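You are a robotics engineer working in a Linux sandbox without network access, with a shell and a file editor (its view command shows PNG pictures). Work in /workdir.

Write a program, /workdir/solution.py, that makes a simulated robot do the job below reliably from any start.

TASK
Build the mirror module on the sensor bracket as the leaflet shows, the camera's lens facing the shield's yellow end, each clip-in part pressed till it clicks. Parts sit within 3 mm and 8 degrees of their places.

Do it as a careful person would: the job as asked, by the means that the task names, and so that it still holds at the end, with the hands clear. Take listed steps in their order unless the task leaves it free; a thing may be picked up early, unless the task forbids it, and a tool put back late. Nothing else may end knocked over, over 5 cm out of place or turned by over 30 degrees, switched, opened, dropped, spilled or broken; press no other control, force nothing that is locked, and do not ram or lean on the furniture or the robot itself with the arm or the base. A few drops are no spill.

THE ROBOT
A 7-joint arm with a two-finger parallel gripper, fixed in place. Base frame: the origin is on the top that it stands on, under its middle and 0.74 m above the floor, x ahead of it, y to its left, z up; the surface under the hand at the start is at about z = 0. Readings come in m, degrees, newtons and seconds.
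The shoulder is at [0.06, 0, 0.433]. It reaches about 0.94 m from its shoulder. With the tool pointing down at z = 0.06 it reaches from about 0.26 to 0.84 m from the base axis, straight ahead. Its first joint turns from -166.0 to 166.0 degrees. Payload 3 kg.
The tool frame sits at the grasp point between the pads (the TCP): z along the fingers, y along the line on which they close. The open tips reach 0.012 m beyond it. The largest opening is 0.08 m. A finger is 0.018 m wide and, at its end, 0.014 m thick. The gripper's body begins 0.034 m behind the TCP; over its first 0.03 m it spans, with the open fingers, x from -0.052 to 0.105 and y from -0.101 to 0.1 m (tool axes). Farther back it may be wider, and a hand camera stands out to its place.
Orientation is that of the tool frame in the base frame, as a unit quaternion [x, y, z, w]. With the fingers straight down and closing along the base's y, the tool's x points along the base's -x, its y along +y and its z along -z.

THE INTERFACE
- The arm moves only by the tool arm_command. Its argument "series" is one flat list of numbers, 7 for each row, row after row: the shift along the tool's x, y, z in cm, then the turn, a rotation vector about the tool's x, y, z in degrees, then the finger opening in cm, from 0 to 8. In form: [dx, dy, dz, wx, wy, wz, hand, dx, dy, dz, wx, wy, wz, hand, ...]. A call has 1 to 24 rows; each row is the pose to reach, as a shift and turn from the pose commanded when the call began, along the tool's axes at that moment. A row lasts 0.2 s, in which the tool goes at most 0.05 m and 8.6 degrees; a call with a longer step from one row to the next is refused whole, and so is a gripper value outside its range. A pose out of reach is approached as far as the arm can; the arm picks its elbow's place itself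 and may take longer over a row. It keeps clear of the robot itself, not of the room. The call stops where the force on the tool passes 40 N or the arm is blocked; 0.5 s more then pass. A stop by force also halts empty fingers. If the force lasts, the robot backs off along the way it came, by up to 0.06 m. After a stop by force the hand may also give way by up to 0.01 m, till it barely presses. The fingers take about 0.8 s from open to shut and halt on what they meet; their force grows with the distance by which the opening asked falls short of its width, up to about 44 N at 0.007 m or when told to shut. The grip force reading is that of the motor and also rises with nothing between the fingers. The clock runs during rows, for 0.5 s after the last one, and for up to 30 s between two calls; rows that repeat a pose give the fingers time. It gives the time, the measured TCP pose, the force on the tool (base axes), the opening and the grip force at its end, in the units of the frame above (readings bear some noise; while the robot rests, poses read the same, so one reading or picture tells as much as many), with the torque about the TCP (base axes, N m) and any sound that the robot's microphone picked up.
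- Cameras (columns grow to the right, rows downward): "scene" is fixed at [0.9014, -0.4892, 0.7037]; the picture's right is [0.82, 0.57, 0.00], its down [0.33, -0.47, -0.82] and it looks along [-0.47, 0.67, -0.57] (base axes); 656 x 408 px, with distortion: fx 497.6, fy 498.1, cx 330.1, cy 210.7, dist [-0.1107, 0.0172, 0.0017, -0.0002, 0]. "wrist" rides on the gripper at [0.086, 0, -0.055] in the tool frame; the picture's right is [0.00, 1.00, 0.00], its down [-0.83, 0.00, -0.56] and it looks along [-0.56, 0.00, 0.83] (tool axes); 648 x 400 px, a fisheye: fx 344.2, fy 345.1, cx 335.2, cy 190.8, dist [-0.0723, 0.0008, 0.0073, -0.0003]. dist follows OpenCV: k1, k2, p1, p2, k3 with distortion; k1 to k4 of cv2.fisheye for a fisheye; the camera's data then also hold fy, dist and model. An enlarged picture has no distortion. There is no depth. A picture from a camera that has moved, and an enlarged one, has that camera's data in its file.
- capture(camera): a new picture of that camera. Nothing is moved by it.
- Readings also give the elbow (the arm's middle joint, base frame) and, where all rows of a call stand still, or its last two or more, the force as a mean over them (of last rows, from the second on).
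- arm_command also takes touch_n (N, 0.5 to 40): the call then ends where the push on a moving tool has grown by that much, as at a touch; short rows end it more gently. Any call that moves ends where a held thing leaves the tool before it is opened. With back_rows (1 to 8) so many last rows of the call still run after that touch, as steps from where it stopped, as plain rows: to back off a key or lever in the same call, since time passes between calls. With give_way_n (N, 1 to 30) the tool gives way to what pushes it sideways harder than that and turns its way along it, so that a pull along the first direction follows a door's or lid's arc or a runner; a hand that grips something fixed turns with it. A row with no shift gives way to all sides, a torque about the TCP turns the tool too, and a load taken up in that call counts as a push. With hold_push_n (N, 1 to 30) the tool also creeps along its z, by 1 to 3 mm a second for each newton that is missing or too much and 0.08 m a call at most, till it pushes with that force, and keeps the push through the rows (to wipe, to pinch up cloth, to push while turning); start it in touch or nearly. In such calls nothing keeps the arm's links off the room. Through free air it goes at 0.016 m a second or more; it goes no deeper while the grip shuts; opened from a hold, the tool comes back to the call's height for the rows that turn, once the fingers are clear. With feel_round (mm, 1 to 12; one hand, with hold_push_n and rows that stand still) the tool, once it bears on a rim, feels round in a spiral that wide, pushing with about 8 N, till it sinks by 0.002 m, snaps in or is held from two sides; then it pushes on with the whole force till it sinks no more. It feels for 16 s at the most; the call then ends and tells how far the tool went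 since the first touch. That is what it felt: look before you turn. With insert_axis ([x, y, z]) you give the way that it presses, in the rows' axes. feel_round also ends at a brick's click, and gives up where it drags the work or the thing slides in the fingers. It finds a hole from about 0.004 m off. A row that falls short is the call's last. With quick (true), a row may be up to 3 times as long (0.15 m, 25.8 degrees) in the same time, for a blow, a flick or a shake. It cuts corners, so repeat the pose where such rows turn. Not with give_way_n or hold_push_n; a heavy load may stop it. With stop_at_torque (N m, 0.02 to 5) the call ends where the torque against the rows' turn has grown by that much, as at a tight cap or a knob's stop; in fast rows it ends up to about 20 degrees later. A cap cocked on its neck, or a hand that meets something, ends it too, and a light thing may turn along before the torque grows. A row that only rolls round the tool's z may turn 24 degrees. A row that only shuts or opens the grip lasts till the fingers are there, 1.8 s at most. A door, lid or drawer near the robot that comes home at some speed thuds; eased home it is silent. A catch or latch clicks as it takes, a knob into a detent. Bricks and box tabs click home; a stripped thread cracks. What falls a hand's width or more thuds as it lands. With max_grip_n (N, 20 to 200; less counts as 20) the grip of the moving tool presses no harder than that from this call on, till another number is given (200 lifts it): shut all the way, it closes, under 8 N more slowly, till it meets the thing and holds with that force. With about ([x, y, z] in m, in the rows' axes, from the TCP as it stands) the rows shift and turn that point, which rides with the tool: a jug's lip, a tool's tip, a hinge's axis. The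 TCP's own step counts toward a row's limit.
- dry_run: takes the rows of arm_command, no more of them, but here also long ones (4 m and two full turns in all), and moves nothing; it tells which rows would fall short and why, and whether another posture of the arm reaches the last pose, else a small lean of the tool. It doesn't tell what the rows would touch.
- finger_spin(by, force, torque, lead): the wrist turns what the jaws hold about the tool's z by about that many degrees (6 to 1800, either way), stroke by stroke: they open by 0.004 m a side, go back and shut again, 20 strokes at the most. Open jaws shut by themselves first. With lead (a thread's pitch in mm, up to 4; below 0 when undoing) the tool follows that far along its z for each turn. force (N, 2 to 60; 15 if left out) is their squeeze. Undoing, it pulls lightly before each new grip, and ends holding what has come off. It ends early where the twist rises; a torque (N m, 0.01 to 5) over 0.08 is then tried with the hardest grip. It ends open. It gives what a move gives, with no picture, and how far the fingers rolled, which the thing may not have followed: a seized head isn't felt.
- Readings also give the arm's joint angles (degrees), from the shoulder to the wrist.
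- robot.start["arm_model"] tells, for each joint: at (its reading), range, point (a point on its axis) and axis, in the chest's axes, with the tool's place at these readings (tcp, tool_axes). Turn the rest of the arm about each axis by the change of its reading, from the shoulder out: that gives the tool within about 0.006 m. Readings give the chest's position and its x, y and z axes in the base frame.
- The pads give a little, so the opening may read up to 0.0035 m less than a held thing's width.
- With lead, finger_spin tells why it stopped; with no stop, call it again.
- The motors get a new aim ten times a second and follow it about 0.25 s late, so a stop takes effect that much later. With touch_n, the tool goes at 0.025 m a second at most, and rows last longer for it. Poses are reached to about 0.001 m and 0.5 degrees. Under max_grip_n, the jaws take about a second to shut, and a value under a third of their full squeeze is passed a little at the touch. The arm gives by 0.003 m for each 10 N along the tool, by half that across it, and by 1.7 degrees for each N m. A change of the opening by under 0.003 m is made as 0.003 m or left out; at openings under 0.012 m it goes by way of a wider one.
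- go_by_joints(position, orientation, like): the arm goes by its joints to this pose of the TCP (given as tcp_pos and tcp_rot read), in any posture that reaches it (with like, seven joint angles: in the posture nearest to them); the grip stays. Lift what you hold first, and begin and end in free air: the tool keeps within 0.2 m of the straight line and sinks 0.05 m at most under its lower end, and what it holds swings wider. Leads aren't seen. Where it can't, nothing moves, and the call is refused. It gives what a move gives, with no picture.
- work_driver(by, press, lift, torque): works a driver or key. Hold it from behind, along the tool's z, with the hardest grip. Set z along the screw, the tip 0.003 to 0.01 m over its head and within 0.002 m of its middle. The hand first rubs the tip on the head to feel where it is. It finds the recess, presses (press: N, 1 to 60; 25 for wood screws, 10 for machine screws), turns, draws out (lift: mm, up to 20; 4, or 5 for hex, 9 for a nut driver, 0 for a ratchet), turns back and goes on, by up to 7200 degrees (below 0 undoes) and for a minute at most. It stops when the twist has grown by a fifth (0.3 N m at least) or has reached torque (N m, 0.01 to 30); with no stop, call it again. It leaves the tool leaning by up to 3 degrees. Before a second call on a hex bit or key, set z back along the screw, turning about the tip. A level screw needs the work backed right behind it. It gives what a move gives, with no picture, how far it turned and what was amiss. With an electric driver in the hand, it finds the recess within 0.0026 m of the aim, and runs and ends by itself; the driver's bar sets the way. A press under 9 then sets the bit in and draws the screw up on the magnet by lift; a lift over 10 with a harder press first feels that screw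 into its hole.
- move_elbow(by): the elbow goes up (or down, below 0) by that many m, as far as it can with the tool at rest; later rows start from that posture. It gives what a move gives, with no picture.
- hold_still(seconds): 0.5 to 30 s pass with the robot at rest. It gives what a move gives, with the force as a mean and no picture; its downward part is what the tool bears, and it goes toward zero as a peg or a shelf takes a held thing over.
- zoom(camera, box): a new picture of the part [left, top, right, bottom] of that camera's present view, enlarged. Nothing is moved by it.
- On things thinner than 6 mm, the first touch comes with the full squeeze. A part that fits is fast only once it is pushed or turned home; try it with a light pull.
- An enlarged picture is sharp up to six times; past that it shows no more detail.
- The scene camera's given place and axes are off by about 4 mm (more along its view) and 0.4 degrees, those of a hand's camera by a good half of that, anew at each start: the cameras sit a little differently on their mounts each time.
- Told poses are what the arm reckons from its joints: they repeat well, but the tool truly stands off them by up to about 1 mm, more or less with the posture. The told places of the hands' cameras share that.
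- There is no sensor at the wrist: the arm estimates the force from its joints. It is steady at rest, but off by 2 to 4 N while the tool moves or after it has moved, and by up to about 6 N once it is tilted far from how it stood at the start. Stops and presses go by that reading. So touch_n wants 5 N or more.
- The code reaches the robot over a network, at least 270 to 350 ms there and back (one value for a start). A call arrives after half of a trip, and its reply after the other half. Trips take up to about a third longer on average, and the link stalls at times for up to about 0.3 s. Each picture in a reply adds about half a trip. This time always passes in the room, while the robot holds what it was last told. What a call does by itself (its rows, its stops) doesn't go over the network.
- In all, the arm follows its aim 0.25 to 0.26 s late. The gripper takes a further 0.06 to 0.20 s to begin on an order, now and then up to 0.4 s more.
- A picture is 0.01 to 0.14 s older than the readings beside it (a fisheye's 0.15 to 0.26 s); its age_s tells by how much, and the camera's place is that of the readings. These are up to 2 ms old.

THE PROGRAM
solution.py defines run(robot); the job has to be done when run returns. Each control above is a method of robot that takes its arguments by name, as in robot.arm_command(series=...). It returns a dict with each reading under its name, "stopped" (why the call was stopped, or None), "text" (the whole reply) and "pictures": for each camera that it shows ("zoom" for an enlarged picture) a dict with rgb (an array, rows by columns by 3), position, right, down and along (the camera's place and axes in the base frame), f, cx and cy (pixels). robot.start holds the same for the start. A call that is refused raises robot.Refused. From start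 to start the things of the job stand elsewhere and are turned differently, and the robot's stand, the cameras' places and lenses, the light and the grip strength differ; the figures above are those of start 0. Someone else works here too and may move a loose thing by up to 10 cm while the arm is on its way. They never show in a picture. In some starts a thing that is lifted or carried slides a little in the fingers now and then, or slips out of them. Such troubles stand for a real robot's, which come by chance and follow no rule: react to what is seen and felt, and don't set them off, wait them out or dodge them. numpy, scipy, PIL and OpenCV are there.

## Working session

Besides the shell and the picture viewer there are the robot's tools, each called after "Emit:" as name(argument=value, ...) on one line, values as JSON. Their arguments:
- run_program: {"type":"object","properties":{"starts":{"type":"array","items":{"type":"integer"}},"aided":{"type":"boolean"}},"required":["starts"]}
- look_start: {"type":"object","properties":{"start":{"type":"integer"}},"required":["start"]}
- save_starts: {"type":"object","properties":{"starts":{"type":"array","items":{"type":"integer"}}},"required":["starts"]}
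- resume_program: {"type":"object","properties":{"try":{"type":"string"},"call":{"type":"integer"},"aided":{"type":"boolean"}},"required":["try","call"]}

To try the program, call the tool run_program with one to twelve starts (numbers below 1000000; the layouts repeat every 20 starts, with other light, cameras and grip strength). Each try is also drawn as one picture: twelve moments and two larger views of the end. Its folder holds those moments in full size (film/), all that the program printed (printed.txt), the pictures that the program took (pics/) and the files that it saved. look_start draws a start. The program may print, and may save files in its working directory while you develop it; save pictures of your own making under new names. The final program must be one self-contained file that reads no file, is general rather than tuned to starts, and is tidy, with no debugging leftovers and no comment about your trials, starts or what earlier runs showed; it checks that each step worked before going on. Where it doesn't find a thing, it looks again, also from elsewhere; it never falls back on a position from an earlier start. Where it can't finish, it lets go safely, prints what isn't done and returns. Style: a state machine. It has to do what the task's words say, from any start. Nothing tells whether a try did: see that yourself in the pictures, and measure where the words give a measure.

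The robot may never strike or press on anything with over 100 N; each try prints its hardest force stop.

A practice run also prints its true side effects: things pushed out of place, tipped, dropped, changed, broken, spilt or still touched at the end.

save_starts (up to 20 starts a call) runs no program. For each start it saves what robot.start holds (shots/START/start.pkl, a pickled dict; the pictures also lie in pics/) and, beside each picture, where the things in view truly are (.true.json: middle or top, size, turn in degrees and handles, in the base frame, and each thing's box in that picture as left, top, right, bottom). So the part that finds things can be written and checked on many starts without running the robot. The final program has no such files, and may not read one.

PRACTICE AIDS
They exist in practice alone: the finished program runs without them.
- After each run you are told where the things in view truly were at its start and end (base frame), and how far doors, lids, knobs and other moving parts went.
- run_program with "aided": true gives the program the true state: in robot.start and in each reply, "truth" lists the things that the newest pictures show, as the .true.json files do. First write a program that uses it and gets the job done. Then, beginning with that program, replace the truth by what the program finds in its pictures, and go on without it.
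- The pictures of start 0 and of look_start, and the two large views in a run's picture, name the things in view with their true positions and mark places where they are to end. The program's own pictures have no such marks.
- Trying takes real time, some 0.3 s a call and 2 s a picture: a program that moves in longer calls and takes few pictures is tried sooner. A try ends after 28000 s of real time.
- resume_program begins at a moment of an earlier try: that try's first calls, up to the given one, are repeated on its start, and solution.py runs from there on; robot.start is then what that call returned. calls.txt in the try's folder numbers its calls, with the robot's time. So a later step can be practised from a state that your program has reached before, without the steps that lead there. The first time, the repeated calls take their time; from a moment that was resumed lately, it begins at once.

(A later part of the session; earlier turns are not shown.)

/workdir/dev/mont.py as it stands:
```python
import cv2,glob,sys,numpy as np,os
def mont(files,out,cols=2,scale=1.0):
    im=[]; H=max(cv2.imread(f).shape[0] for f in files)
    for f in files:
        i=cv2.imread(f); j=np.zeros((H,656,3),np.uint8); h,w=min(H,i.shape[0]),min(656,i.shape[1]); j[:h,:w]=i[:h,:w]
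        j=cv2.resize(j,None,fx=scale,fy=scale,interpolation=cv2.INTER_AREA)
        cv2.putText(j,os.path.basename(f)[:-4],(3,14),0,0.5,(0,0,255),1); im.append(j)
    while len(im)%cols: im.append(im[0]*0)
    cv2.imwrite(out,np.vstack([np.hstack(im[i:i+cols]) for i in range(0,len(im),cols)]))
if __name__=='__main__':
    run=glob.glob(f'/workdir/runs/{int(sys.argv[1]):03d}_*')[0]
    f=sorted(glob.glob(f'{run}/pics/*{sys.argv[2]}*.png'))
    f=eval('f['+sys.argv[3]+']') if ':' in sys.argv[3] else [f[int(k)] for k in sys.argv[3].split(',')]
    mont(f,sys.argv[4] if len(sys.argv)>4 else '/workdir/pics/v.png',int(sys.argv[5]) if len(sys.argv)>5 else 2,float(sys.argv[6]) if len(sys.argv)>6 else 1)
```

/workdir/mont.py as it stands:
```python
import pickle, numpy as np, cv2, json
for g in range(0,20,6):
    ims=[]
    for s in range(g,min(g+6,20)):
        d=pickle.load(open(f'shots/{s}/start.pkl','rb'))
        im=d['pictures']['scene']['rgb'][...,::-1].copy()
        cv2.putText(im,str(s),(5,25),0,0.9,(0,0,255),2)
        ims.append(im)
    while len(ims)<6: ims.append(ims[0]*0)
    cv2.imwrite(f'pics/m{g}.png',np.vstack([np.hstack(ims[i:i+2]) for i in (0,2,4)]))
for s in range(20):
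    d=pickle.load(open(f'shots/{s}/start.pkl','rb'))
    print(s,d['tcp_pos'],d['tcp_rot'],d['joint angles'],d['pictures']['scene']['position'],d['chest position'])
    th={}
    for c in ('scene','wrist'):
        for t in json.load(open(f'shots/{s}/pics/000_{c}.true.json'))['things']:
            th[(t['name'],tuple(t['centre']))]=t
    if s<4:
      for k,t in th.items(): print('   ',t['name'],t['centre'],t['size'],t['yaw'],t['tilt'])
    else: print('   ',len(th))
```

Emit:
run_program(starts=[0], aided=true)

```text
start 0: the program ran to its end; ended at 212 s after 181 calls; force stops 0; side effects: none; picture: runs/005_start0/film.png
truly, at the start (base frame, m): sensor lens middle [0.592, -0.004, 0.006], turned 158.0 degrees; glare shield middle [0.208, 0.146, 0.011], turned -179.0 degrees; lane camera middle [0.329, 0.084, 0.011], turned 33.0 degrees; light sensor middle [0.623, 0.239, 0.008], turned -10.0 degrees; humidity sensor middle [0.65, 0.139, 0.009], turned -119.0 degrees; sensor cover middle [0.198, 0.287, 0.018], turned -71.0 degrees; sensor cover middle [0.024, 0.38, 0.018], turned 3.0 degrees; mirror stem middle [0.542, 0.148, 0.012], turned 114.0 degrees; mirror head middle [0.675, 0.349, 0.013], turned -170.0 degrees; leaflet middle [0.442, 0.594, 0.133], turned -4.0 degrees
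truly, at the end (base frame, m): sensor lens middle [0.592, -0.004, 0.006], turned 158.0 degrees; glare shield middle [0.208, 0.146, 0.011], turned -179.0 degrees; lane camera middle [0.329, 0.084, 0.011], turned 33.0 degrees; light sensor middle [0.623, 0.239, 0.008], turned -10.0 degrees; humidity sensor middle [0.65, 0.139, 0.009], turned -119.0 degrees; sensor cover middle [0.198, 0.287, 0.018], turned -71.0 degrees; sensor cover middle [0.024, 0.38, 0.018], turned 3.0 degrees; mirror stem middle [0.542, 0.148, 0.012], turned 114.0 degrees; mirror head middle [0.675, 0.349, 0.013], turned -170.0 degrees; lens tissue carton middle [-0.14, 0.33, 0.033], turned -4.0 degrees
[ -4.6  45.2  37.5 107.7 -67.9  56.1 -45. ] None
humidity sensor [0.58370297 0.11486985 0.13218739] [0.5838 0.1151 0.1327] [-21.8  34.9  26.  130.  -57.7  12.2  34.6] None
humidity sensor [0.66671791 0.14508482 0.14984097] [0.6665 0.1448 0.1492] [-11.6  56.1  34.3  82.3 -30.5  77.3  10.6] None
humidity sensor [0.68527591 0.07790033 0.13218739] [0.6856 0.0782 0.1325] [-42.7  63.2  54.2  99.7 -48.9  52.8 -89.5] None
humidity sensor [0.64110459 0.15440731 0.14984097] [0.6415 0.154  0.1503] [-19.4  44.7  41.2 111.8 -74.4  53.4 -49.9] None
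sensor lens [ 0.52570297 -0.02813015  0.12918739] [ 0.5256 -0.0282  0.1301] [-47.   31.9  30.  139.8 -70.8   8.1  27.7] None
sensor lens [0.60871791 0.00208482 0.14684097] [0.6084 0.0022 0.1468] [-33.5  47.1  39.9 104.2 -37.8  69.2   6.2] None
sensor lens [ 0.62727591 -0.06509967  0.12918739] [ 0.6274 -0.0654  0.1291] [-63.6  60.4  56.9 111.5 -53.8  52.  -97.7] None
sensor lens [0.58310459 0.01140731 0.14684097] [0.5832 0.0113 0.1472] [-45.3  39.2  48.6 129.1 -88.   47.6 -49.8] None
mirror head [0.60870297 0.32486985 0.13618739] [0.6079 0.3251 0.1374] [-16.6  55.7  48.6 108.2 -72.9  38.3  55.7] None
mirror head [0.69171791 0.35508482 0.15384097] [0.6867 0.3532 0.1526] [ 15.7  83.7  47.5  29.1 -42.3  98.1  17. ] None
mirror head [0.71027591 0.28790033 0.13618739] [0.7101 0.2877 0.1362] [-21.7  78.9  64.1  79.  -60.4  63.5 -73.6] None
mirror head [0.66610459 0.36440731 0.15384097] [0.666  0.3645 0.1542] [  1.3  66.8  51.9  79.1 -76.8  76.4 -48.9] None
sensor cover [0.26429703 0.26286985 0.14118739] [0.265  0.2606 0.1411] [-45.8  56.8  68.4 155.9 -80.3  45.3 -64.6] None
sensor cover [0.18128209 0.29308482 0.15884097] [0.181  0.2933 0.1583] [-13.   41.4  78.  159.4 -89.5  65.  -17.6] None
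sensor cover [0.26429703 0.31113015 0.14118739] [0.2641 0.3111 0.1409] [-31.3  59.   69.7 146.8 -72.7  54.4 -99.8] None
sensor cover [0.18128209 0.28091518 0.15884097] [0.1818 0.2808 0.1593] [  13.6    7.5   48.4  164.2 -111.1   23.3  -30.2] None
glare shield [0.27747998 0.1337488  0.13418739] [0.2769 0.1331 0.1337] [  46.4   28.5  -30.6  146.9 -132.7  -27.   -18.4] None
glare shield [0.19047945 0.14908935 0.15184097] [0.1983 0.1479 0.1506] [ 133.3   20.1  -75.1  168.3 -139.1    1.7   29.3] None
glare shield [0.26579267 0.18646686 0.13418739] [0.2659 0.1867 0.1342] [  60.5   31.5  -25.3  137.2 -151.8  -29.5  -24.5] None
glare shield [0.19342661 0.1357956  0.15184097] [0.2092 0.1472 0.1474] [   4.9    4.5   32.8  169.9 -163.3   11.2  -14.5] None
```

```bash
cd /workdir; python3 dev/mont.py 5 zoom 12:16 pics/a.png;python3 dev/mont.py 5 zoom 1,2,3,18 pics/b.png
```

```text
(no output)
```

View /workdir/pics/a.png

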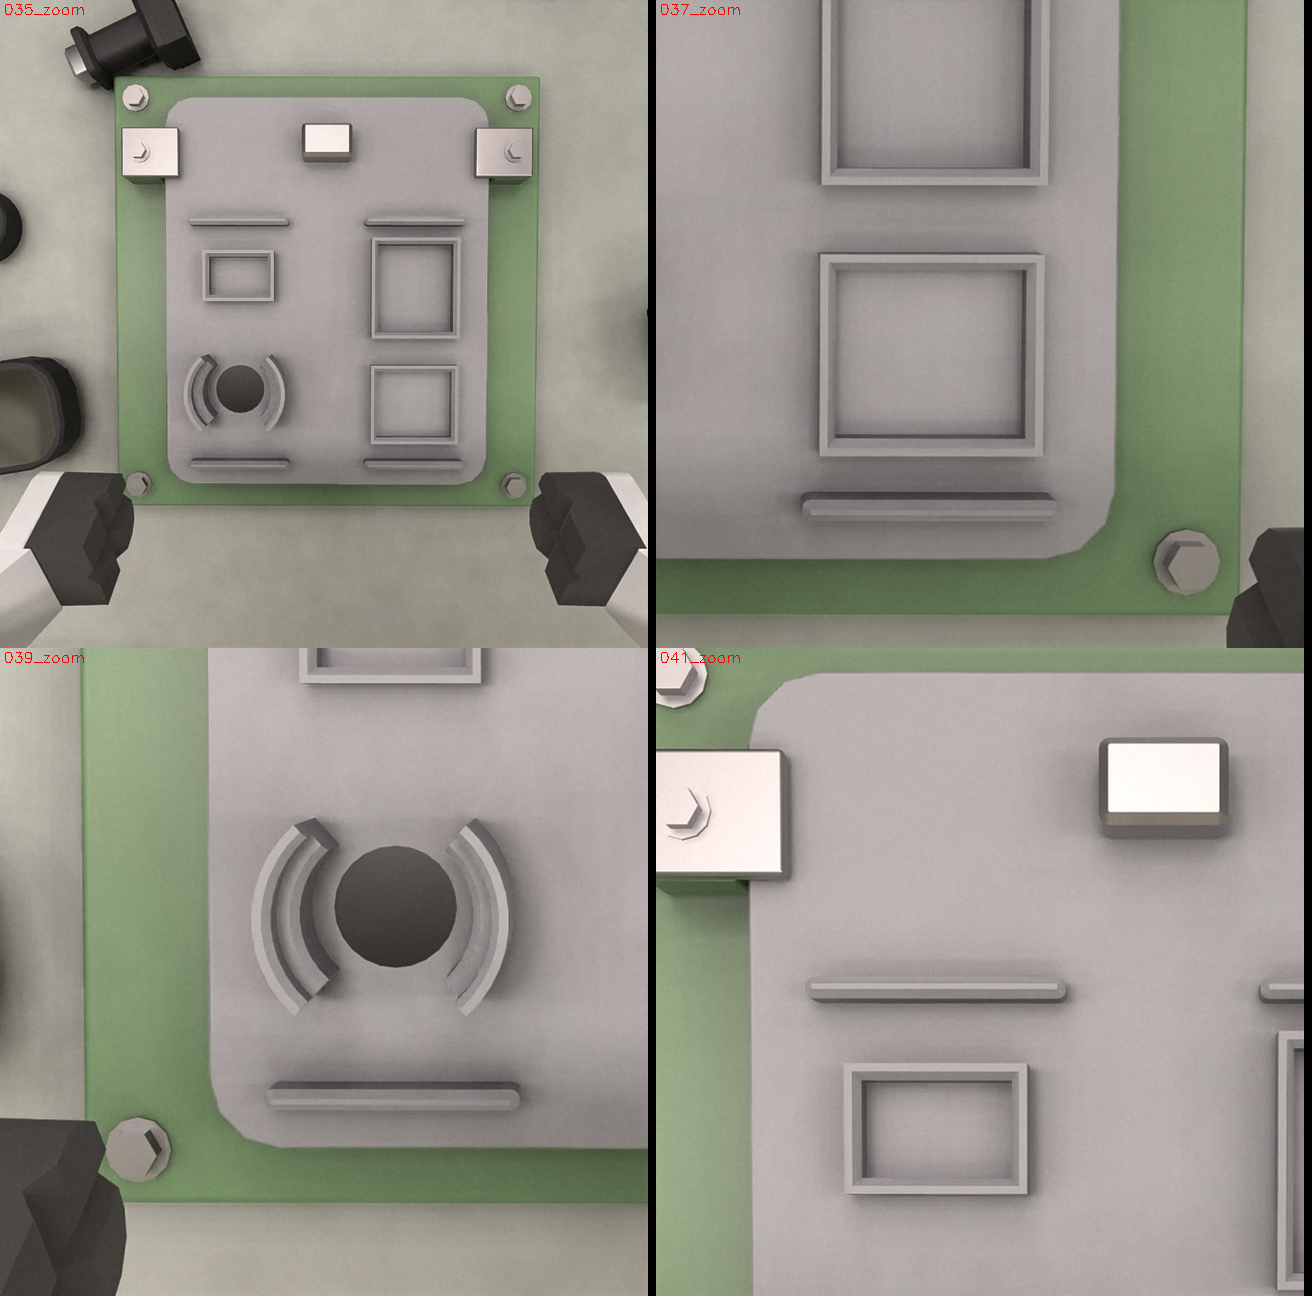

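View /workdir/pics/b.png

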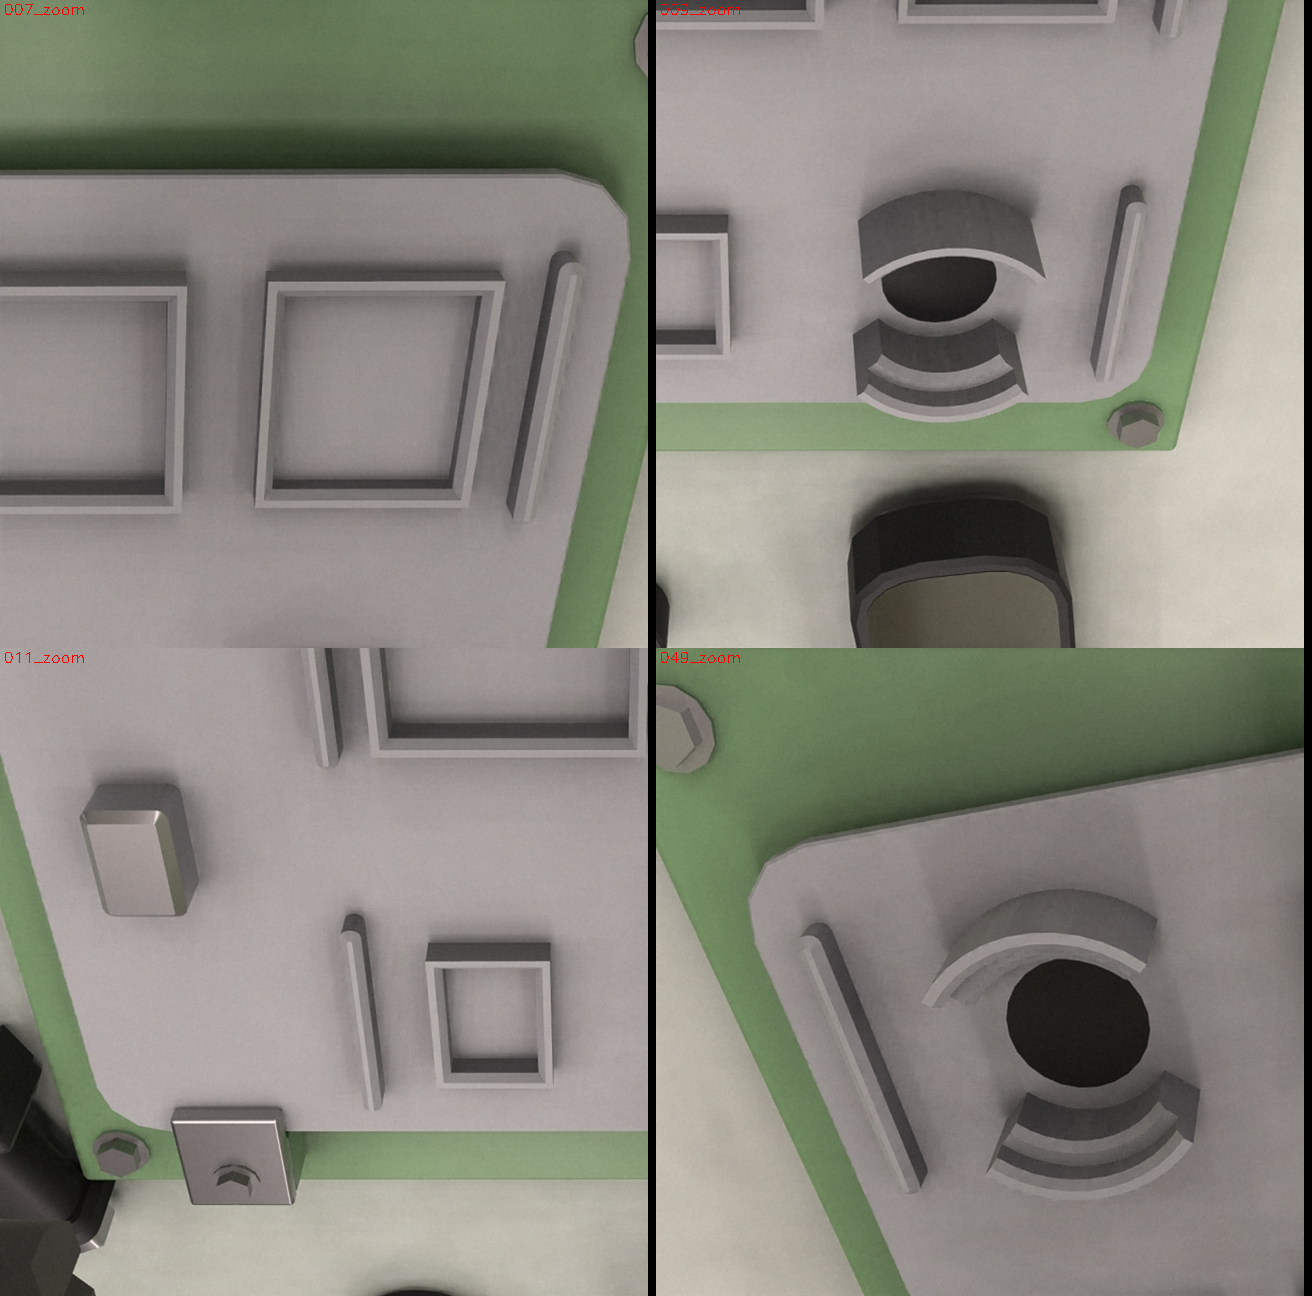

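```bash
cd /workdir; python3 dev/mont.py 5 zoom 32:38 pics/a.png 3 0.75;python3 dev/mont.py 5 zoom 38:44 pics/b.png 3 0.75; python3 dev/mont.py 5 zoom 44,48,52,56,58,59,60,62,64,65,66,67 pics/c.png 4 0.6
```

```text
(no output)
```

View /workdir/pics/a.png

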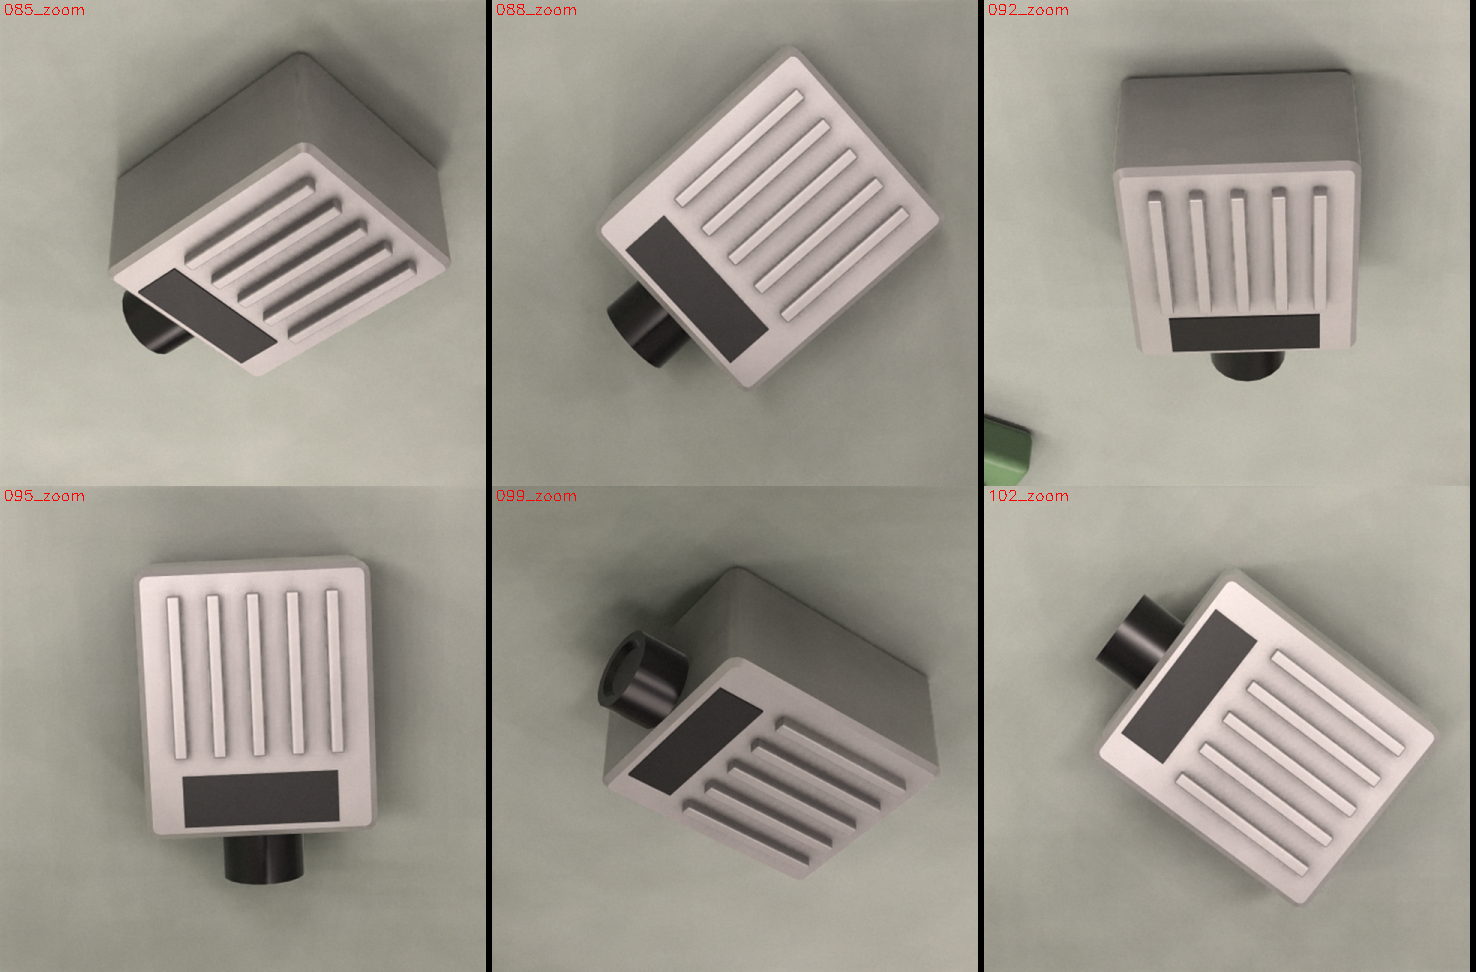

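View /workdir/pics/b.png

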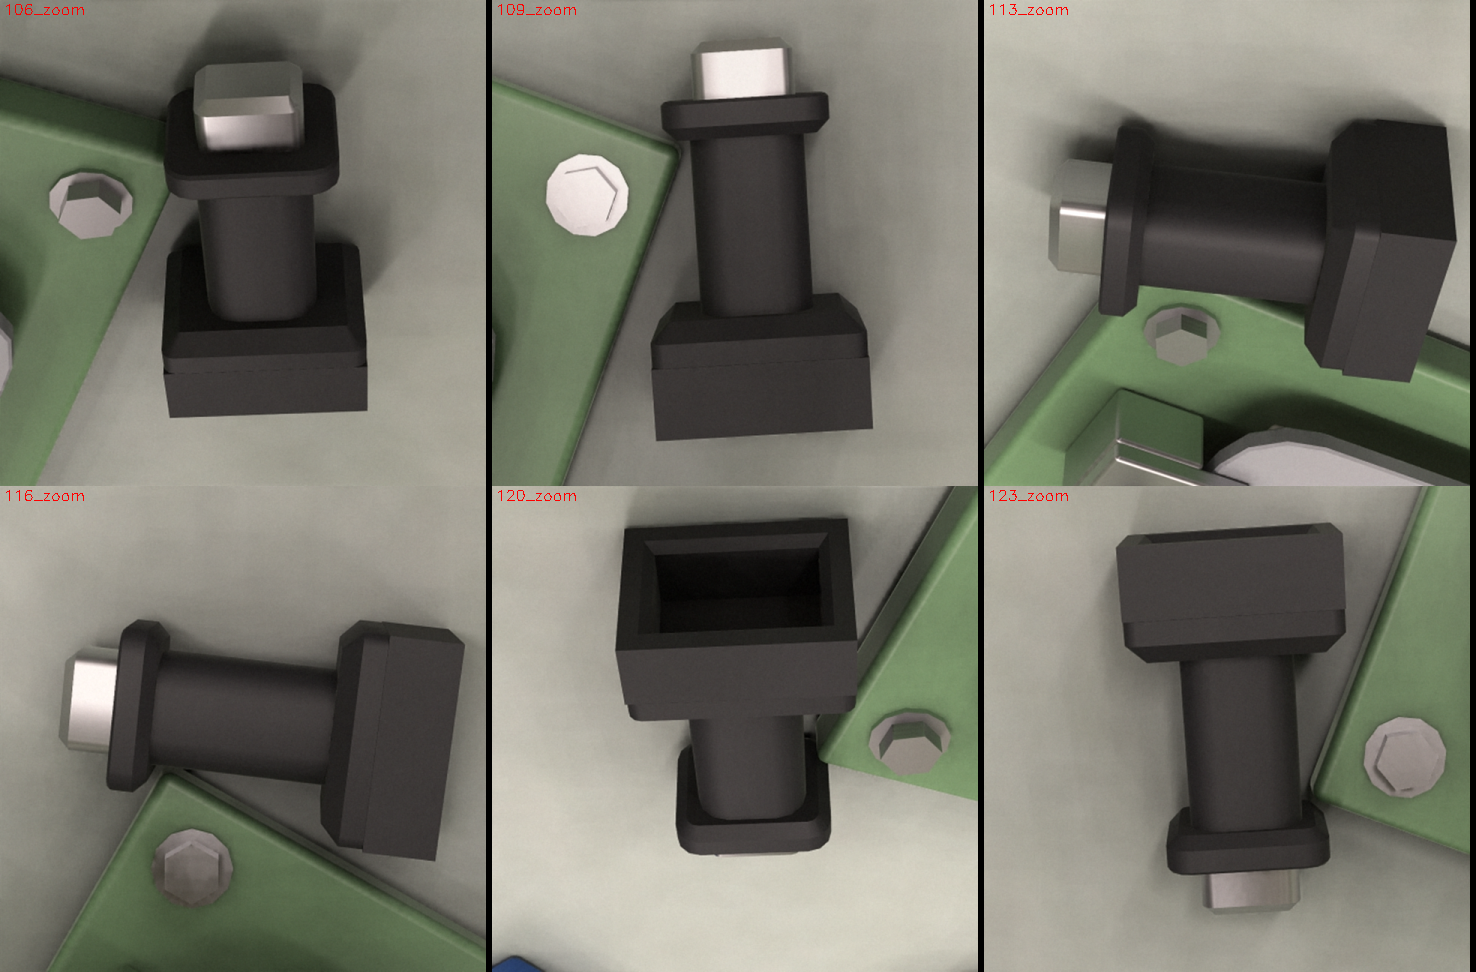

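View /workdir/pics/c.png

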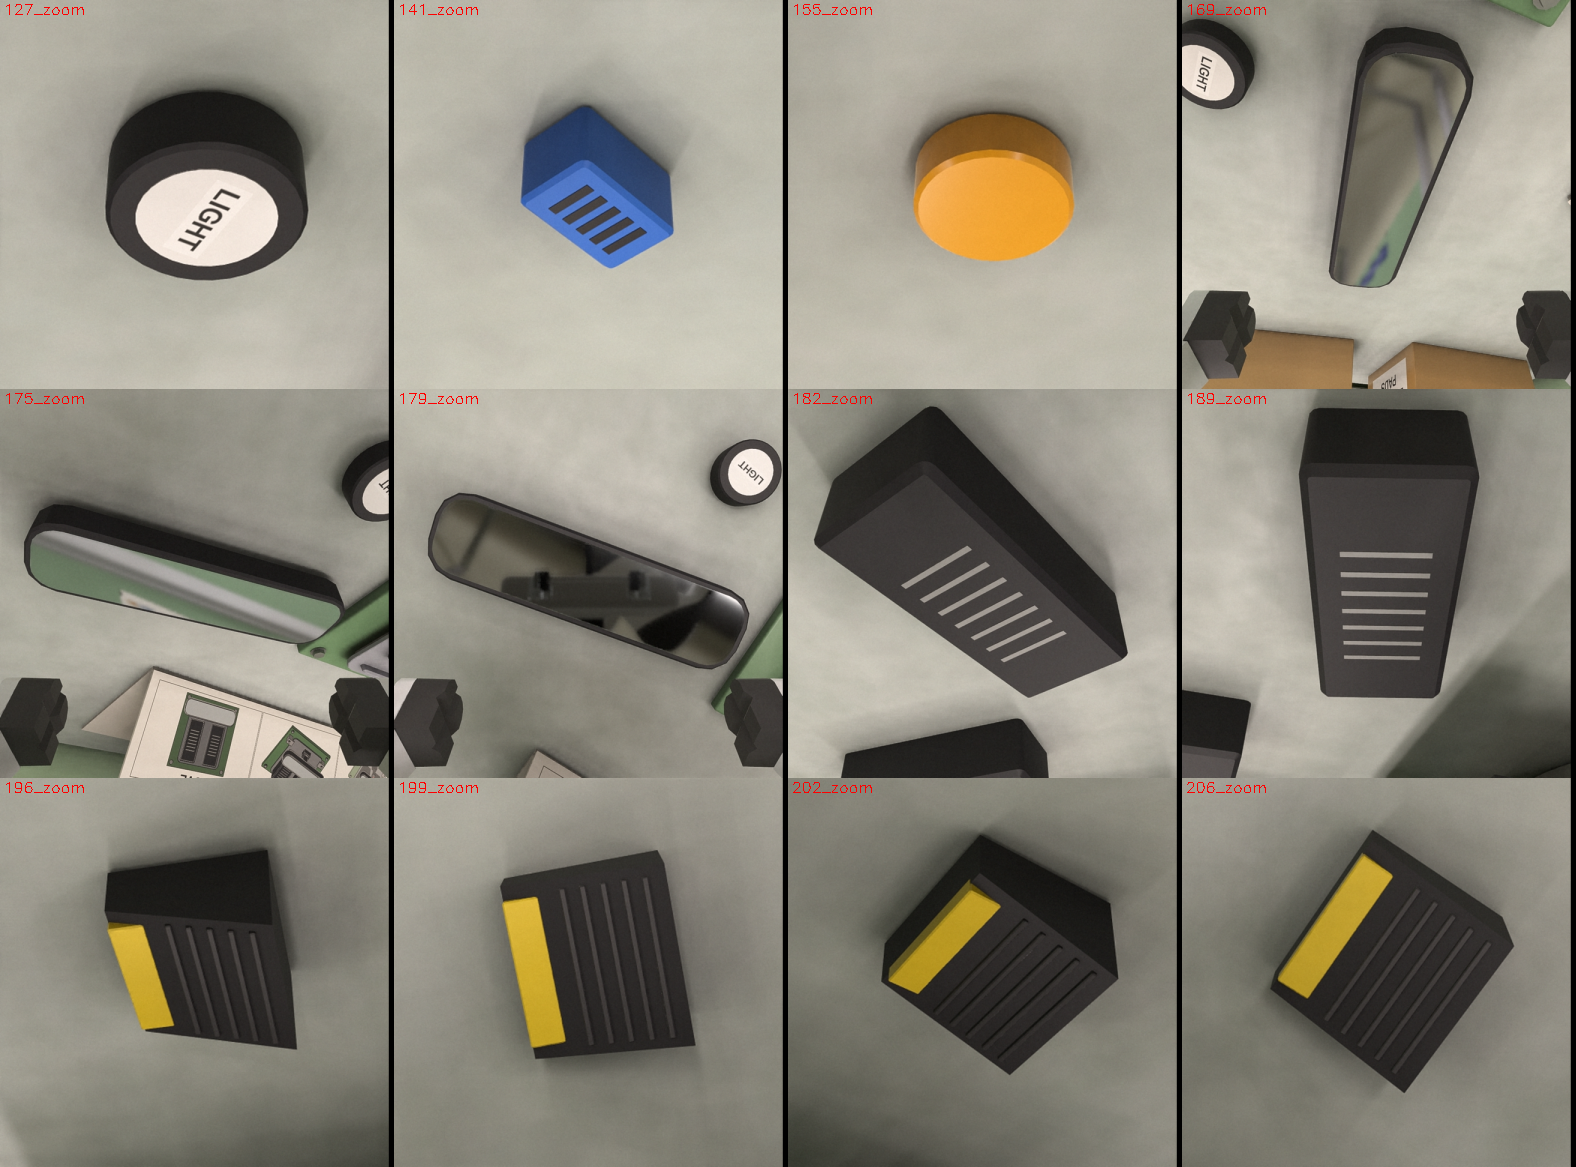

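```bash
mkdir -p /workdir/src && cd /workdir && cat > src/10_geom.py <<'E'
"""Builds the mirror module on the sensor bracket.

The hand camera finds the bracket and the parts by fitting their drawings to the edges in its
pictures.  A state machine then fetches each part in the leaflet's order, lines it up over its
seat, presses it home and checks it.  Lengths are in metres, drawings in millimetres, angles in
degrees; a pose is a 4 x 4 matrix.
"""
import itertools

import cv2
import numpy as np
from scipy.spatial import ConvexHull
from scipy.spatial.transform import Rotation

MM = 0.001


# ---------------------------------------------------------------------------------------- poses

def turn(vector):
    """Rotation matrix of a rotation vector in degrees."""
    return cv2.Rodrigues(np.radians(np.asarray(vector, float)))[0]


def turn_of(matrix):
    """Rotation vector, in degrees, of a rotation matrix or a pose."""
    return Rotation.from_matrix(matrix[:3, :3]).as_rotvec(degrees=True)


def pose(position=(0, 0, 0), rotation=None):
    out = np.eye(4)
    out[:3, 3] = position
    if rotation is not None:
        out[:3, :3] = rotation
    return out


def about_x(angle):
    return pose(rotation=turn([angle, 0, 0]))


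def about_y(angle):
    return pose(rotation=turn([0, angle, 0]))


def about_z(angle):
    return pose(rotation=turn([0, 0, angle]))


def nudge(six):
    """Pose of a shift in millimetres and a rotation vector in degrees."""
    return pose(np.asarray(six[:3]) * MM, turn(six[3:6]))


def inverse(a):
    return pose(-a[:3, :3].T @ a[:3, 3], a[:3, :3].T)


def apply(a, points):
    return np.asarray(points, float) @ a[:3, :3].T + a[:3, 3]


def raised(a, height):
    return pose((0, 0, height)) @ a


def yaw_of(a):
    return np.degrees(np.arctan2(a[1, 0], a[0, 0]))


def wrap(angle, period=360):
    return (angle + period / 2) % period - period / 2


def unit(vectors):
    vectors = np.asarray(vectors, float)
    return vectors / (np.linalg.norm(vectors, axis=-1, keepdims=True) + 1e-12)


def gap(a, b):
    """Distance and angle between two poses."""
    return np.linalg.norm(a[:3, 3] - b[:3, 3]), np.linalg.norm(turn_of(inverse(a) @ b))


# ------------------------------------------------------------------------------------- pictures

class View:
    """A picture with its camera.  `mount` corrects the camera's told place."""

    def __init__(self, picture, mount=None):
        self.rgb = np.ascontiguousarray(picture["rgb"])
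        axes = np.array([picture["right"], picture["down"], picture["along"]], float).T
        self.told = pose(picture["position"], Rotation.from_matrix(axes).as_matrix())
        self.focal = np.array([picture["f"], picture.get("fy", picture["f"])], float)
        self.middle = np.array([picture["cx"], picture["cy"]], float)
        self.model = picture.get("model") if picture.get("dist") is not None else None
        self.dist = np.asarray(picture["dist"], float) if self.model else None
        self.camera = self.told if mount is None else self.told @ mount
        self.hidden = None
        self._slopes = {}

    def _distort(self, xy):
        k = self.dist
        r2 = np.sum(xy * xy, axis=1, keepdims=True)
        if self.model == "fisheye":
            r = np.sqrt(r2) + 1e-12
            t = np.arctan(r)
            return xy * t * (1 + t**2 * (k[0] + t**2 * (k[1] + t**2 * (k[2] + t**2 * k[3])))) / r
        r2 = np.minimum(r2, 1.5)
        x, y = xy[:, :1], xy[:, 1:]
        skew = np.hstack([2 * k[2] * x * y + k[3] * (r2 + 2 * x * x),
                          k[2] * (r2 + 2 * y * y) + 2 * k[3] * x * y])
        return xy * (1 + r2 * (k[0] + r2 * (k[1] + r2 * k[4]))) + skew

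    def pixels(self, local):
        """Pixels of points given in the camera's frame."""
        xy = local[:, :2] / np.maximum(local[:, 2:], 1e-4)
        return (self._distort(xy) if self.model else xy) * self.focal + self.middle

    def project(self, points):
        return self.pixels(apply(inverse(self.camera), np.reshape(points, (-1, 3))))

    def rays(self, pixels):
        """Unit directions, in the base frame, along which these pixels look."""
        pixels = np.asarray(pixels, float).reshape(-1, 1, 2)
        matrix = np.array([[self.focal[0], 0, self.middle[0]], [0, self.focal[1], self.middle[1]], [0, 0, 1]])
        if self.model == "fisheye":
            xy = cv2.fisheye.undistortPoints(pixels, matrix, self.dist[:4])
        else:
            xy = cv2.undistortPoints(pixels, matrix, self.dist)
        return unit(np.c_[xy.reshape(-1, 2), np.ones(len(pixels))]) @ self.camera[:3, :3].T

    def on_level(self, pixels, height):
        """Where these pixels meet a level plane."""
        rays, eye = self.rays(pixels), self.camera[:3, 3]
        return eye + rays * ((height - eye[2]) / np.minimum(rays[:, 2], -1e-3))[:, None]

    def shows(self, pixels, margin=3):
        rows, columns = self.rgb.shape[:2]
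        u, v = pixels[:, 0], pixels[:, 1]
        ok = (u >= margin) & (u < columns - 1 - margin) & (v >= margin) & (v < rows - 1 - margin)
        if self.hidden is not None:
            ok[ok] = self.hidden[v[ok].astype(int), u[ok].astype(int)] == 0
        return ok

    def slopes(self, blur):
        """The smoothed picture and its derivatives along the columns and the rows."""
        if blur not in self._slopes:
            smooth = cv2.GaussianBlur(self.rgb.astype(np.float32), (0, 0), blur)
            self._slopes[blur] = (smooth, cv2.Sobel(smooth, cv2.CV_32F, 1, 0, scale=1 / 8),
                                  cv2.Sobel(smooth, cv2.CV_32F, 0, 1, scale=1 / 8))
        return self._slopes[blur]


def sample(image, pixels):
    """Values of an image at an array (rows, columns, 2) of pixels."""
    return cv2.remap(image, np.ascontiguousarray(pixels, np.float32), None, cv2.INTER_LINEAR,
                     borderMode=cv2.BORDER_REPLICATE)

E
cat > src/20_shape.py <<'E'

# ------------------------------------------------------------------------------------- drawings

def oblong(width, length, radius=0.0, at=(0, 0)):
    """Corners of a rectangle, rounded with three facets where a radius is given."""
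    angles = np.radians([0, 30, 60, 90] if radius else [45])
    corners = [np.array([sx * (width / 2 - radius), sy * (length / 2 - radius)])
               + radius * np.array([np.cos(a + k * np.pi / 2), np.sin(a + k * np.pi / 2)])
               for k, (sx, sy) in enumerate([(1, 1), (-1, 1), (-1, -1), (1, -1)]) for a in angles]
    return np.array(corners) + at


def circle(radius, at=(0, 0), first=0, last=360, facets=32):
    angles = np.radians(np.linspace(first, last, facets + 1))
    points = radius * np.c_[np.cos(angles), np.sin(angles)] + at
    return points[:-1] if last - first == 360 else points


def level(outline, z):
    return np.c_[outline, np.broadcast_to(z, len(outline))]


def prism(outline, bottom, top):
    return np.vstack([level(outline, bottom), level(outline, top)])


def block(width, length, bottom, top, radius=0.0, bevel=0.0, at=(0, 0)):
    """A box with rounded upright edges and a bevel round its top."""
    body = prism(oblong(width, length, radius, at), bottom, top - bevel)
    if not bevel:
        return body
    cap = oblong(width - 2 * bevel, length - 2 * bevel, max(radius - bevel, 0.3) if radius else 0, at)
    return np.vstack([body, level(cap, top)])


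def closed(points):
    return np.vstack([points, points[:1]])


def faces_of(corners):
    """Planes (normal, offset) of the convex hull of some points, and its edges with their faces."""
    hull = ConvexHull(corners)
    planes, face = [], []
    for equation in hull.equations:
        same = [k for k, plane in enumerate(planes) if plane[:3] @ equation[:3] > 0.99995]
        face.append(same[0] if same else len(planes))
        if not same:
            planes.append(equation)
    edges = []
    for k, triangle in enumerate(hull.simplices):
        for corner, other in enumerate(hull.neighbors[k]):
            if other > k and face[other] != face[k]:
                edges.append((*np.delete(triangle, corner), planes[face[k]][:3], planes[face[other]][:3]))
    return np.array(planes), edges


def crosses(planes, points, eye):
    """Which of the lines from the points to the eye pass through the convex body."""
    depth = points @ planes[:, :3].T + planes[:, 3] + 0.12 * MM
    rate = (eye - points) @ planes[:, :3].T
    with np.errstate(divide="ignore", invalid="ignore"):
        at = -depth / rate
    enters = np.where(rate < 0, at, 0).max(axis=1)
    leaves = np.where(rate >= 0, at, 1).min(axis=1)
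    return np.maximum(enters, 0) < np.minimum(leaves, 1)


class Shape:
    """Convex solids, with lines marked on their upward faces; knows which edges a camera sees."""

    def __init__(self, solids, marks=(), step=1.2, plain=()):
        self.solids = [np.asarray(s, float) * MM for s in (*solids, *plain)]
        self.corners = np.vstack([*self.solids, *[np.asarray(m, float) * MM for m in marks]])
        self.planes, edges, first = [], [], 0
        for k, solid in enumerate(self.solids):
            planes, own = faces_of(solid)
            self.planes.append(planes)
            if k < len(solids):
                edges += [(a + first, b + first, m, n, m @ n < 0.82) for a, b, m, n in own]
            first += len(solid)
        up = np.array([0, 0, 1.0])
        for mark in marks:
            edges += [(first + k, first + k + 1, up, up, True) for k in range(len(mark) - 1)]
            first += len(mark)
        ends, share, normals, sharp = [], [], [], []
        for a, b, m, n, crease in edges:
            count = int(round(np.linalg.norm(self.corners[a] - self.corners[b]) / (step * MM) + 0.1))
            ends += [(a, b)] * count
            share += [(k + 0.5) / count for k in range(count)]
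            normals += [(m, n)] * count
            sharp += [crease] * count
        self.ends, self.share = np.array(ends), np.array(share)[:, None]
        self.normals, self.sharp = np.array(normals), np.array(sharp)
        a, b = self.corners[self.ends[:, 0]], self.corners[self.ends[:, 1]]
        self.points, self.tangents = a + (b - a) * self.share, unit(b - a)
        body = np.vstack(self.solids)
        self.hull = body[ConvexHull(body).vertices]
        self.low, self.high = body.min(axis=0), body.max(axis=0)
        self.middle = (self.low + self.high) / 2

    def hides(self, points, eye):
        out = np.zeros(len(points), bool)
        for planes in self.planes:
            out[~out] = crosses(planes, points[~out], eye)
        return out

    def seen_from(self, eye):
        """Indices of the edge points in sight of an eye given in the shape's frame."""
        facing = np.einsum("nkj,nj->nk", self.normals, unit(eye - self.points)) > 0.02
        index = np.flatnonzero((facing[:, 0] ^ facing[:, 1]) | (facing.all(axis=1) & self.sharp))
        return index[~self.hides(self.points[index], eye)]

E
cat > src/30_fit.py <<'E'

# --------------------------------------------------------------------------------- edge fitting

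class Sight:
    """One shape in one view.  `place(values)` gives its pose in the camera's frame; `others` are
    (shape, pose in the base frame) that may stand in front of it."""

    def __init__(self, view, shape, place, others=(), keep=None):
        self.view, self.shape, self.place, self.others, self.keep = view, shape, place, others, keep

    def pixels(self, values, index):
        return self.view.pixels(apply(self.place(values), self.shape.points[index]))

    def in_sight(self, values, most):
        local = self.place(values)
        index = self.shape.seen_from(inverse(local)[:3, 3])
        if self.keep is not None:
            index = index[self.keep[index]]
        index = index[apply(local, self.shape.points[index])[:, 2] > 0.02]
        index = index[self.view.shows(self.pixels(values, index))]
        if len(index) > most:
            index = index[np.linspace(0, len(index) - 1, most).astype(int)]
        for shape, where in self.others:
            back = inverse(where) @ self.view.camera
            index = index[~shape.hides(apply(back @ local, self.shape.points[index]), back[:3, 3])]
        return index

    def probe(self, values, reach, most=700):
        """Looks across each visible edge, `reach` mm to either side.  Gives the offsets (mm) and
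        strengths of the picture's edges there, and how each offset follows the values."""
        index = self.in_sight(values, most)
        if len(index) < 2:
            return np.zeros((0, PEAKS)), np.zeros((0, PEAKS)), np.zeros((0, len(values))), np.zeros(0)
        local = self.place(values)
        points = apply(local, self.shape.points[index])
        at = self.view.pixels(points)
        along = unit(self.view.pixels(points + self.shape.tangents[index] @ local[:3, :3].T * 1e-4) - at)
        across = along[:, ::-1] * [-1, 1]
        scale = self.view.focal[0] * MM / np.median(points[:, 2])
        rates = np.stack([np.sum((self.pixels(values + step, index) - at) * across, axis=1) / 0.01
                          for step in np.eye(len(values)) * 0.01], axis=1) / scale
        offsets, strengths = edges_across(self.view, at, across, reach * scale, 1.5 if scale > 5 else 0.9)
        return offsets / scale, strengths, rates, np.full(len(index), 1 / scale)


PEAKS = 8


def edges_across(view, at, across, reach, blur):
    """The strongest edges of a picture on short lines: their offsets and strengths (0 to 1)."""
    half = int(reach) + 3
    steps = np.arange(-half, half + 1, dtype=np.float32)
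    line = at[:, None] + across[:, None] * steps[None, :, None]
    smooth, du, dv = (sample(image, line) for image in view.slopes(blur))
    nu, nv = across[:, None, :1], across[:, None, 1:]
    slope = np.linalg.norm(du * nu + dv * nv, axis=2)
    askew = np.linalg.norm(dv * nu - du * nv, axis=2)
    contrast = np.maximum(slope - askew - 0.35 / blur**2, 0) * blur / (smooth.mean(axis=2) + 40)
    left, mid, right = slope[:, :-2], slope[:, 1:-1], slope[:, 2:]
    strength = np.where((mid > left) & (mid >= right), contrast[:, 1:-1], 0)
    strength = strength**2 / (strength**2 + 0.022**2)
    offset = steps[1:-1] + np.clip((right - left) / np.maximum(2 * (2 * mid - left - right), 1e-6), -0.5, 0.5)
    pad = ((0, 0), (0, max(0, PEAKS - strength.shape[1])))
    strength, offset = np.pad(strength, pad), np.pad(offset, pad)
    best = np.argpartition(-strength, PEAKS - 1, axis=1)[:, :PEAKS]
    return np.take_along_axis(offset, best, 1), np.take_along_axis(strength, best, 1)


def probe_all(sights, values, reach, most=700):
    return [np.concatenate(column) for column in zip(*[s.probe(values, reach, most) for s in sights])]


def sweep(sights, values, spans, reach, cells=11):
    """Tries a grid of changes to the values, within `spans`, and gives the best."""
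    offsets, strengths, rates, pixel = probe_all(sights, values, reach, 260)
    if len(offsets) < 10:
        return values
    axes = [np.linspace(-span, span, cells) if span else [0.0] for span in spans]
    trials = np.array(list(itertools.product(*axes)))
    width = max(reach / cells * 0.55, np.median(pixel))
    bins = np.linspace(-reach, reach, 81)
    table = np.max(strengths[:, None] * np.exp(-0.5 * ((bins[None, :, None] - offsets[:, None]) / width)**2), axis=2)
    table[:, [0, -1]] = 0
    cell = np.clip(np.rint((trials @ rates.T + reach) / (2 * reach) * 80), 0, 80).astype(int)
    return values + trials[np.argmax(table[np.arange(len(table)), cell].sum(axis=1))]


def settle(sights, values, spread, widths=(0.8, 0.4, 0.2, 0.12), prior=None):
    """Robust least squares on the edges.  `spread` tells how far each value may be from `prior`.
    Gives the values and the share of the drawing's visible edges that the pictures bear out."""
    values = np.array(values, float)
    prior = np.zeros(len(values)) if prior is None else prior
    stiffness = np.diag(1 / np.asarray(spread, float)**2)
    share = 0.0
    for width in widths:
        offsets, strengths, rates, pixel = probe_all(sights, values, 3 * width + 0.3)
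        if len(offsets) < 10:
            return values, 0.0
        sigma = np.maximum(width, 0.6 * pixel)[:, None]
        rows, change = np.arange(len(offsets)), np.zeros(len(values))
        for _ in range(6):
            miss = offsets - (rates @ change)[:, None]
            weights = strengths * np.exp(-0.5 * (miss / sigma)**2)
            best = np.argmax(weights, axis=1)
            weight = weights[rows, best] / (3 * sigma[:, 0])**2
            change = np.linalg.solve((rates.T * weight) @ rates + stiffness,
                                     (rates.T * weight) @ offsets[rows, best] + stiffness @ (prior - values))
        values = values + change
        share = float(np.mean(np.max(strengths * (np.abs(miss) < 2 * sigma), axis=1)))
    return values, share

E
cat > dev/lib.py <<'E'
import glob, json, os, sys, pickle
for _f in sorted(glob.glob('/workdir/src/*.py')):
    exec(compile(open(_f).read(),_f,'exec'),globals())
np.set_printoptions(precision=3,suppress=True,linewidth=170)
def rundir(n): return glob.glob(f'/workdir/runs/{n:03d}_*')[0]
def load(f,mount=None):
    j=json.load(open(f[:-3]+'json')); j['rgb']=cv2.imread(f)[...,::-1]; v=View(j,mount); v.name=os.path.basename(f)[:-4]; return v
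def views(n,kind='zoom',mount=None): return [load(f,mount) for f in sorted(glob.glob(f'{rundir(n)}/pics/*{kind}.png'))]
def draw(sights,values,scale=1,img=None,col=(0,0,255)):
    v=sights[0].view
    im=cv2.resize(v.rgb[...,::-1],None,fx=scale,fy=scale,interpolation=cv2.INTER_CUBIC) if img is None else img
    for s in sights:
        uv=s.pixels(values,s.in_sight(values,5000))
        for u,w in (uv+0.5)*scale-0.5: cv2.circle(im,(int(u*16),int(w*16)),12,col,-1,cv2.LINE_AA,4)
    return im
def tile(ims,out,cols=2,scale=1):
    H=max(i.shape[0] for i in ims);W=max(i.shape[1] for i in ims)
    ims=[np.pad(i,((0,H-i.shape[0]),(0,W-i.shape[1]),(0,0))) for i in ims]
    while len(ims)%cols: ims.append(ims[0]*0)
    o=np.vstack([np.hstack(ims[i:i+cols]) for i in range(0,len(ims),cols)])
    cv2.imwrite('/workdir/pics/'+out,cv2.resize(o,None,fx=scale,fy=scale,interpolation=cv2.INTER_AREA))
def ortho(v,frame,z,x0,x1,y0,y1,res=0.25,grid=10):
    xs=np.arange(x0,x1,res);ys=np.arange(y1,y0,-res);X,Y=np.meshgrid(xs,ys)
    uv=v.project(apply(frame,np.c_[X.ravel(),Y.ravel(),np.full(X.size,z)]*MM)).reshape(*X.shape,2)
    im=cv2.remap(v.rgb[...,::-1].copy(),uv.astype(np.float32),None,cv2.INTER_LINEAR)
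    if grid:
        for x in np.arange(np.ceil(x0/grid)*grid,x1,grid):
            cv2.putText(im,f'{x:.0f}',(int((x-x0)/res)-6,10),0,0.33,(0,0,255),1)
            for y in np.arange(np.ceil(y0/grid)*grid,y1,grid): cv2.circle(im,(int(round((x-x0)/res)),int(round((y1-y)/res))),1,(0,0,255),-1)
        for y in np.arange(np.ceil(y0/grid)*grid,y1,grid): cv2.putText(im,f'{y:.0f}',(0,int((y1-y)/res)+3),0,0.33,(0,0,255),1)
    return im
E
cat > dev/t1.py <<'E'
exec(open('/workdir/dev/lib.py').read())
V=views(5)
def tri(obs):
    A=np.zeros((3,3));b=np.zeros(3)
    for k,uv in obs:
        d=V[k].rays([uv])[0];M=np.eye(3)-np.outer(d,d);A+=M;b+=M@V[k].camera[:3,3]
    return np.linalg.solve(A,b)*1000
print('disc',tri([(14,(396,258)),(2,(283,283)),(18,(422,375))]))
print('green',V[12].on_level([(115,77),(540,77),(536,506)],0.010)*1000)
print('green',tri([(14,(84,554)),(2,(521,448))]))
print('grey',V[12].on_level([(166,250),(489,250),(300,97),(300,484)],0.022)*1000)
print('pocket', tri([(13,(164,254)),(1,(269,281))]))
E
python3 dev/t1.py
```

```text
disc [483.102 322.88   19.832]
green [[547.402 161.935  10.   ]
 [327.975 161.717  10.   ]
 [327.248 385.437  10.   ]]
green [549.581 388.415   6.99 ]
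grey [[518.13  252.368  22.   ]
 [357.308 252.213  22.   ]
 [451.399 177.032  22.   ]
 [451.436 369.839  22.   ]]
pocket [407.764 320.483 -61.783]
```

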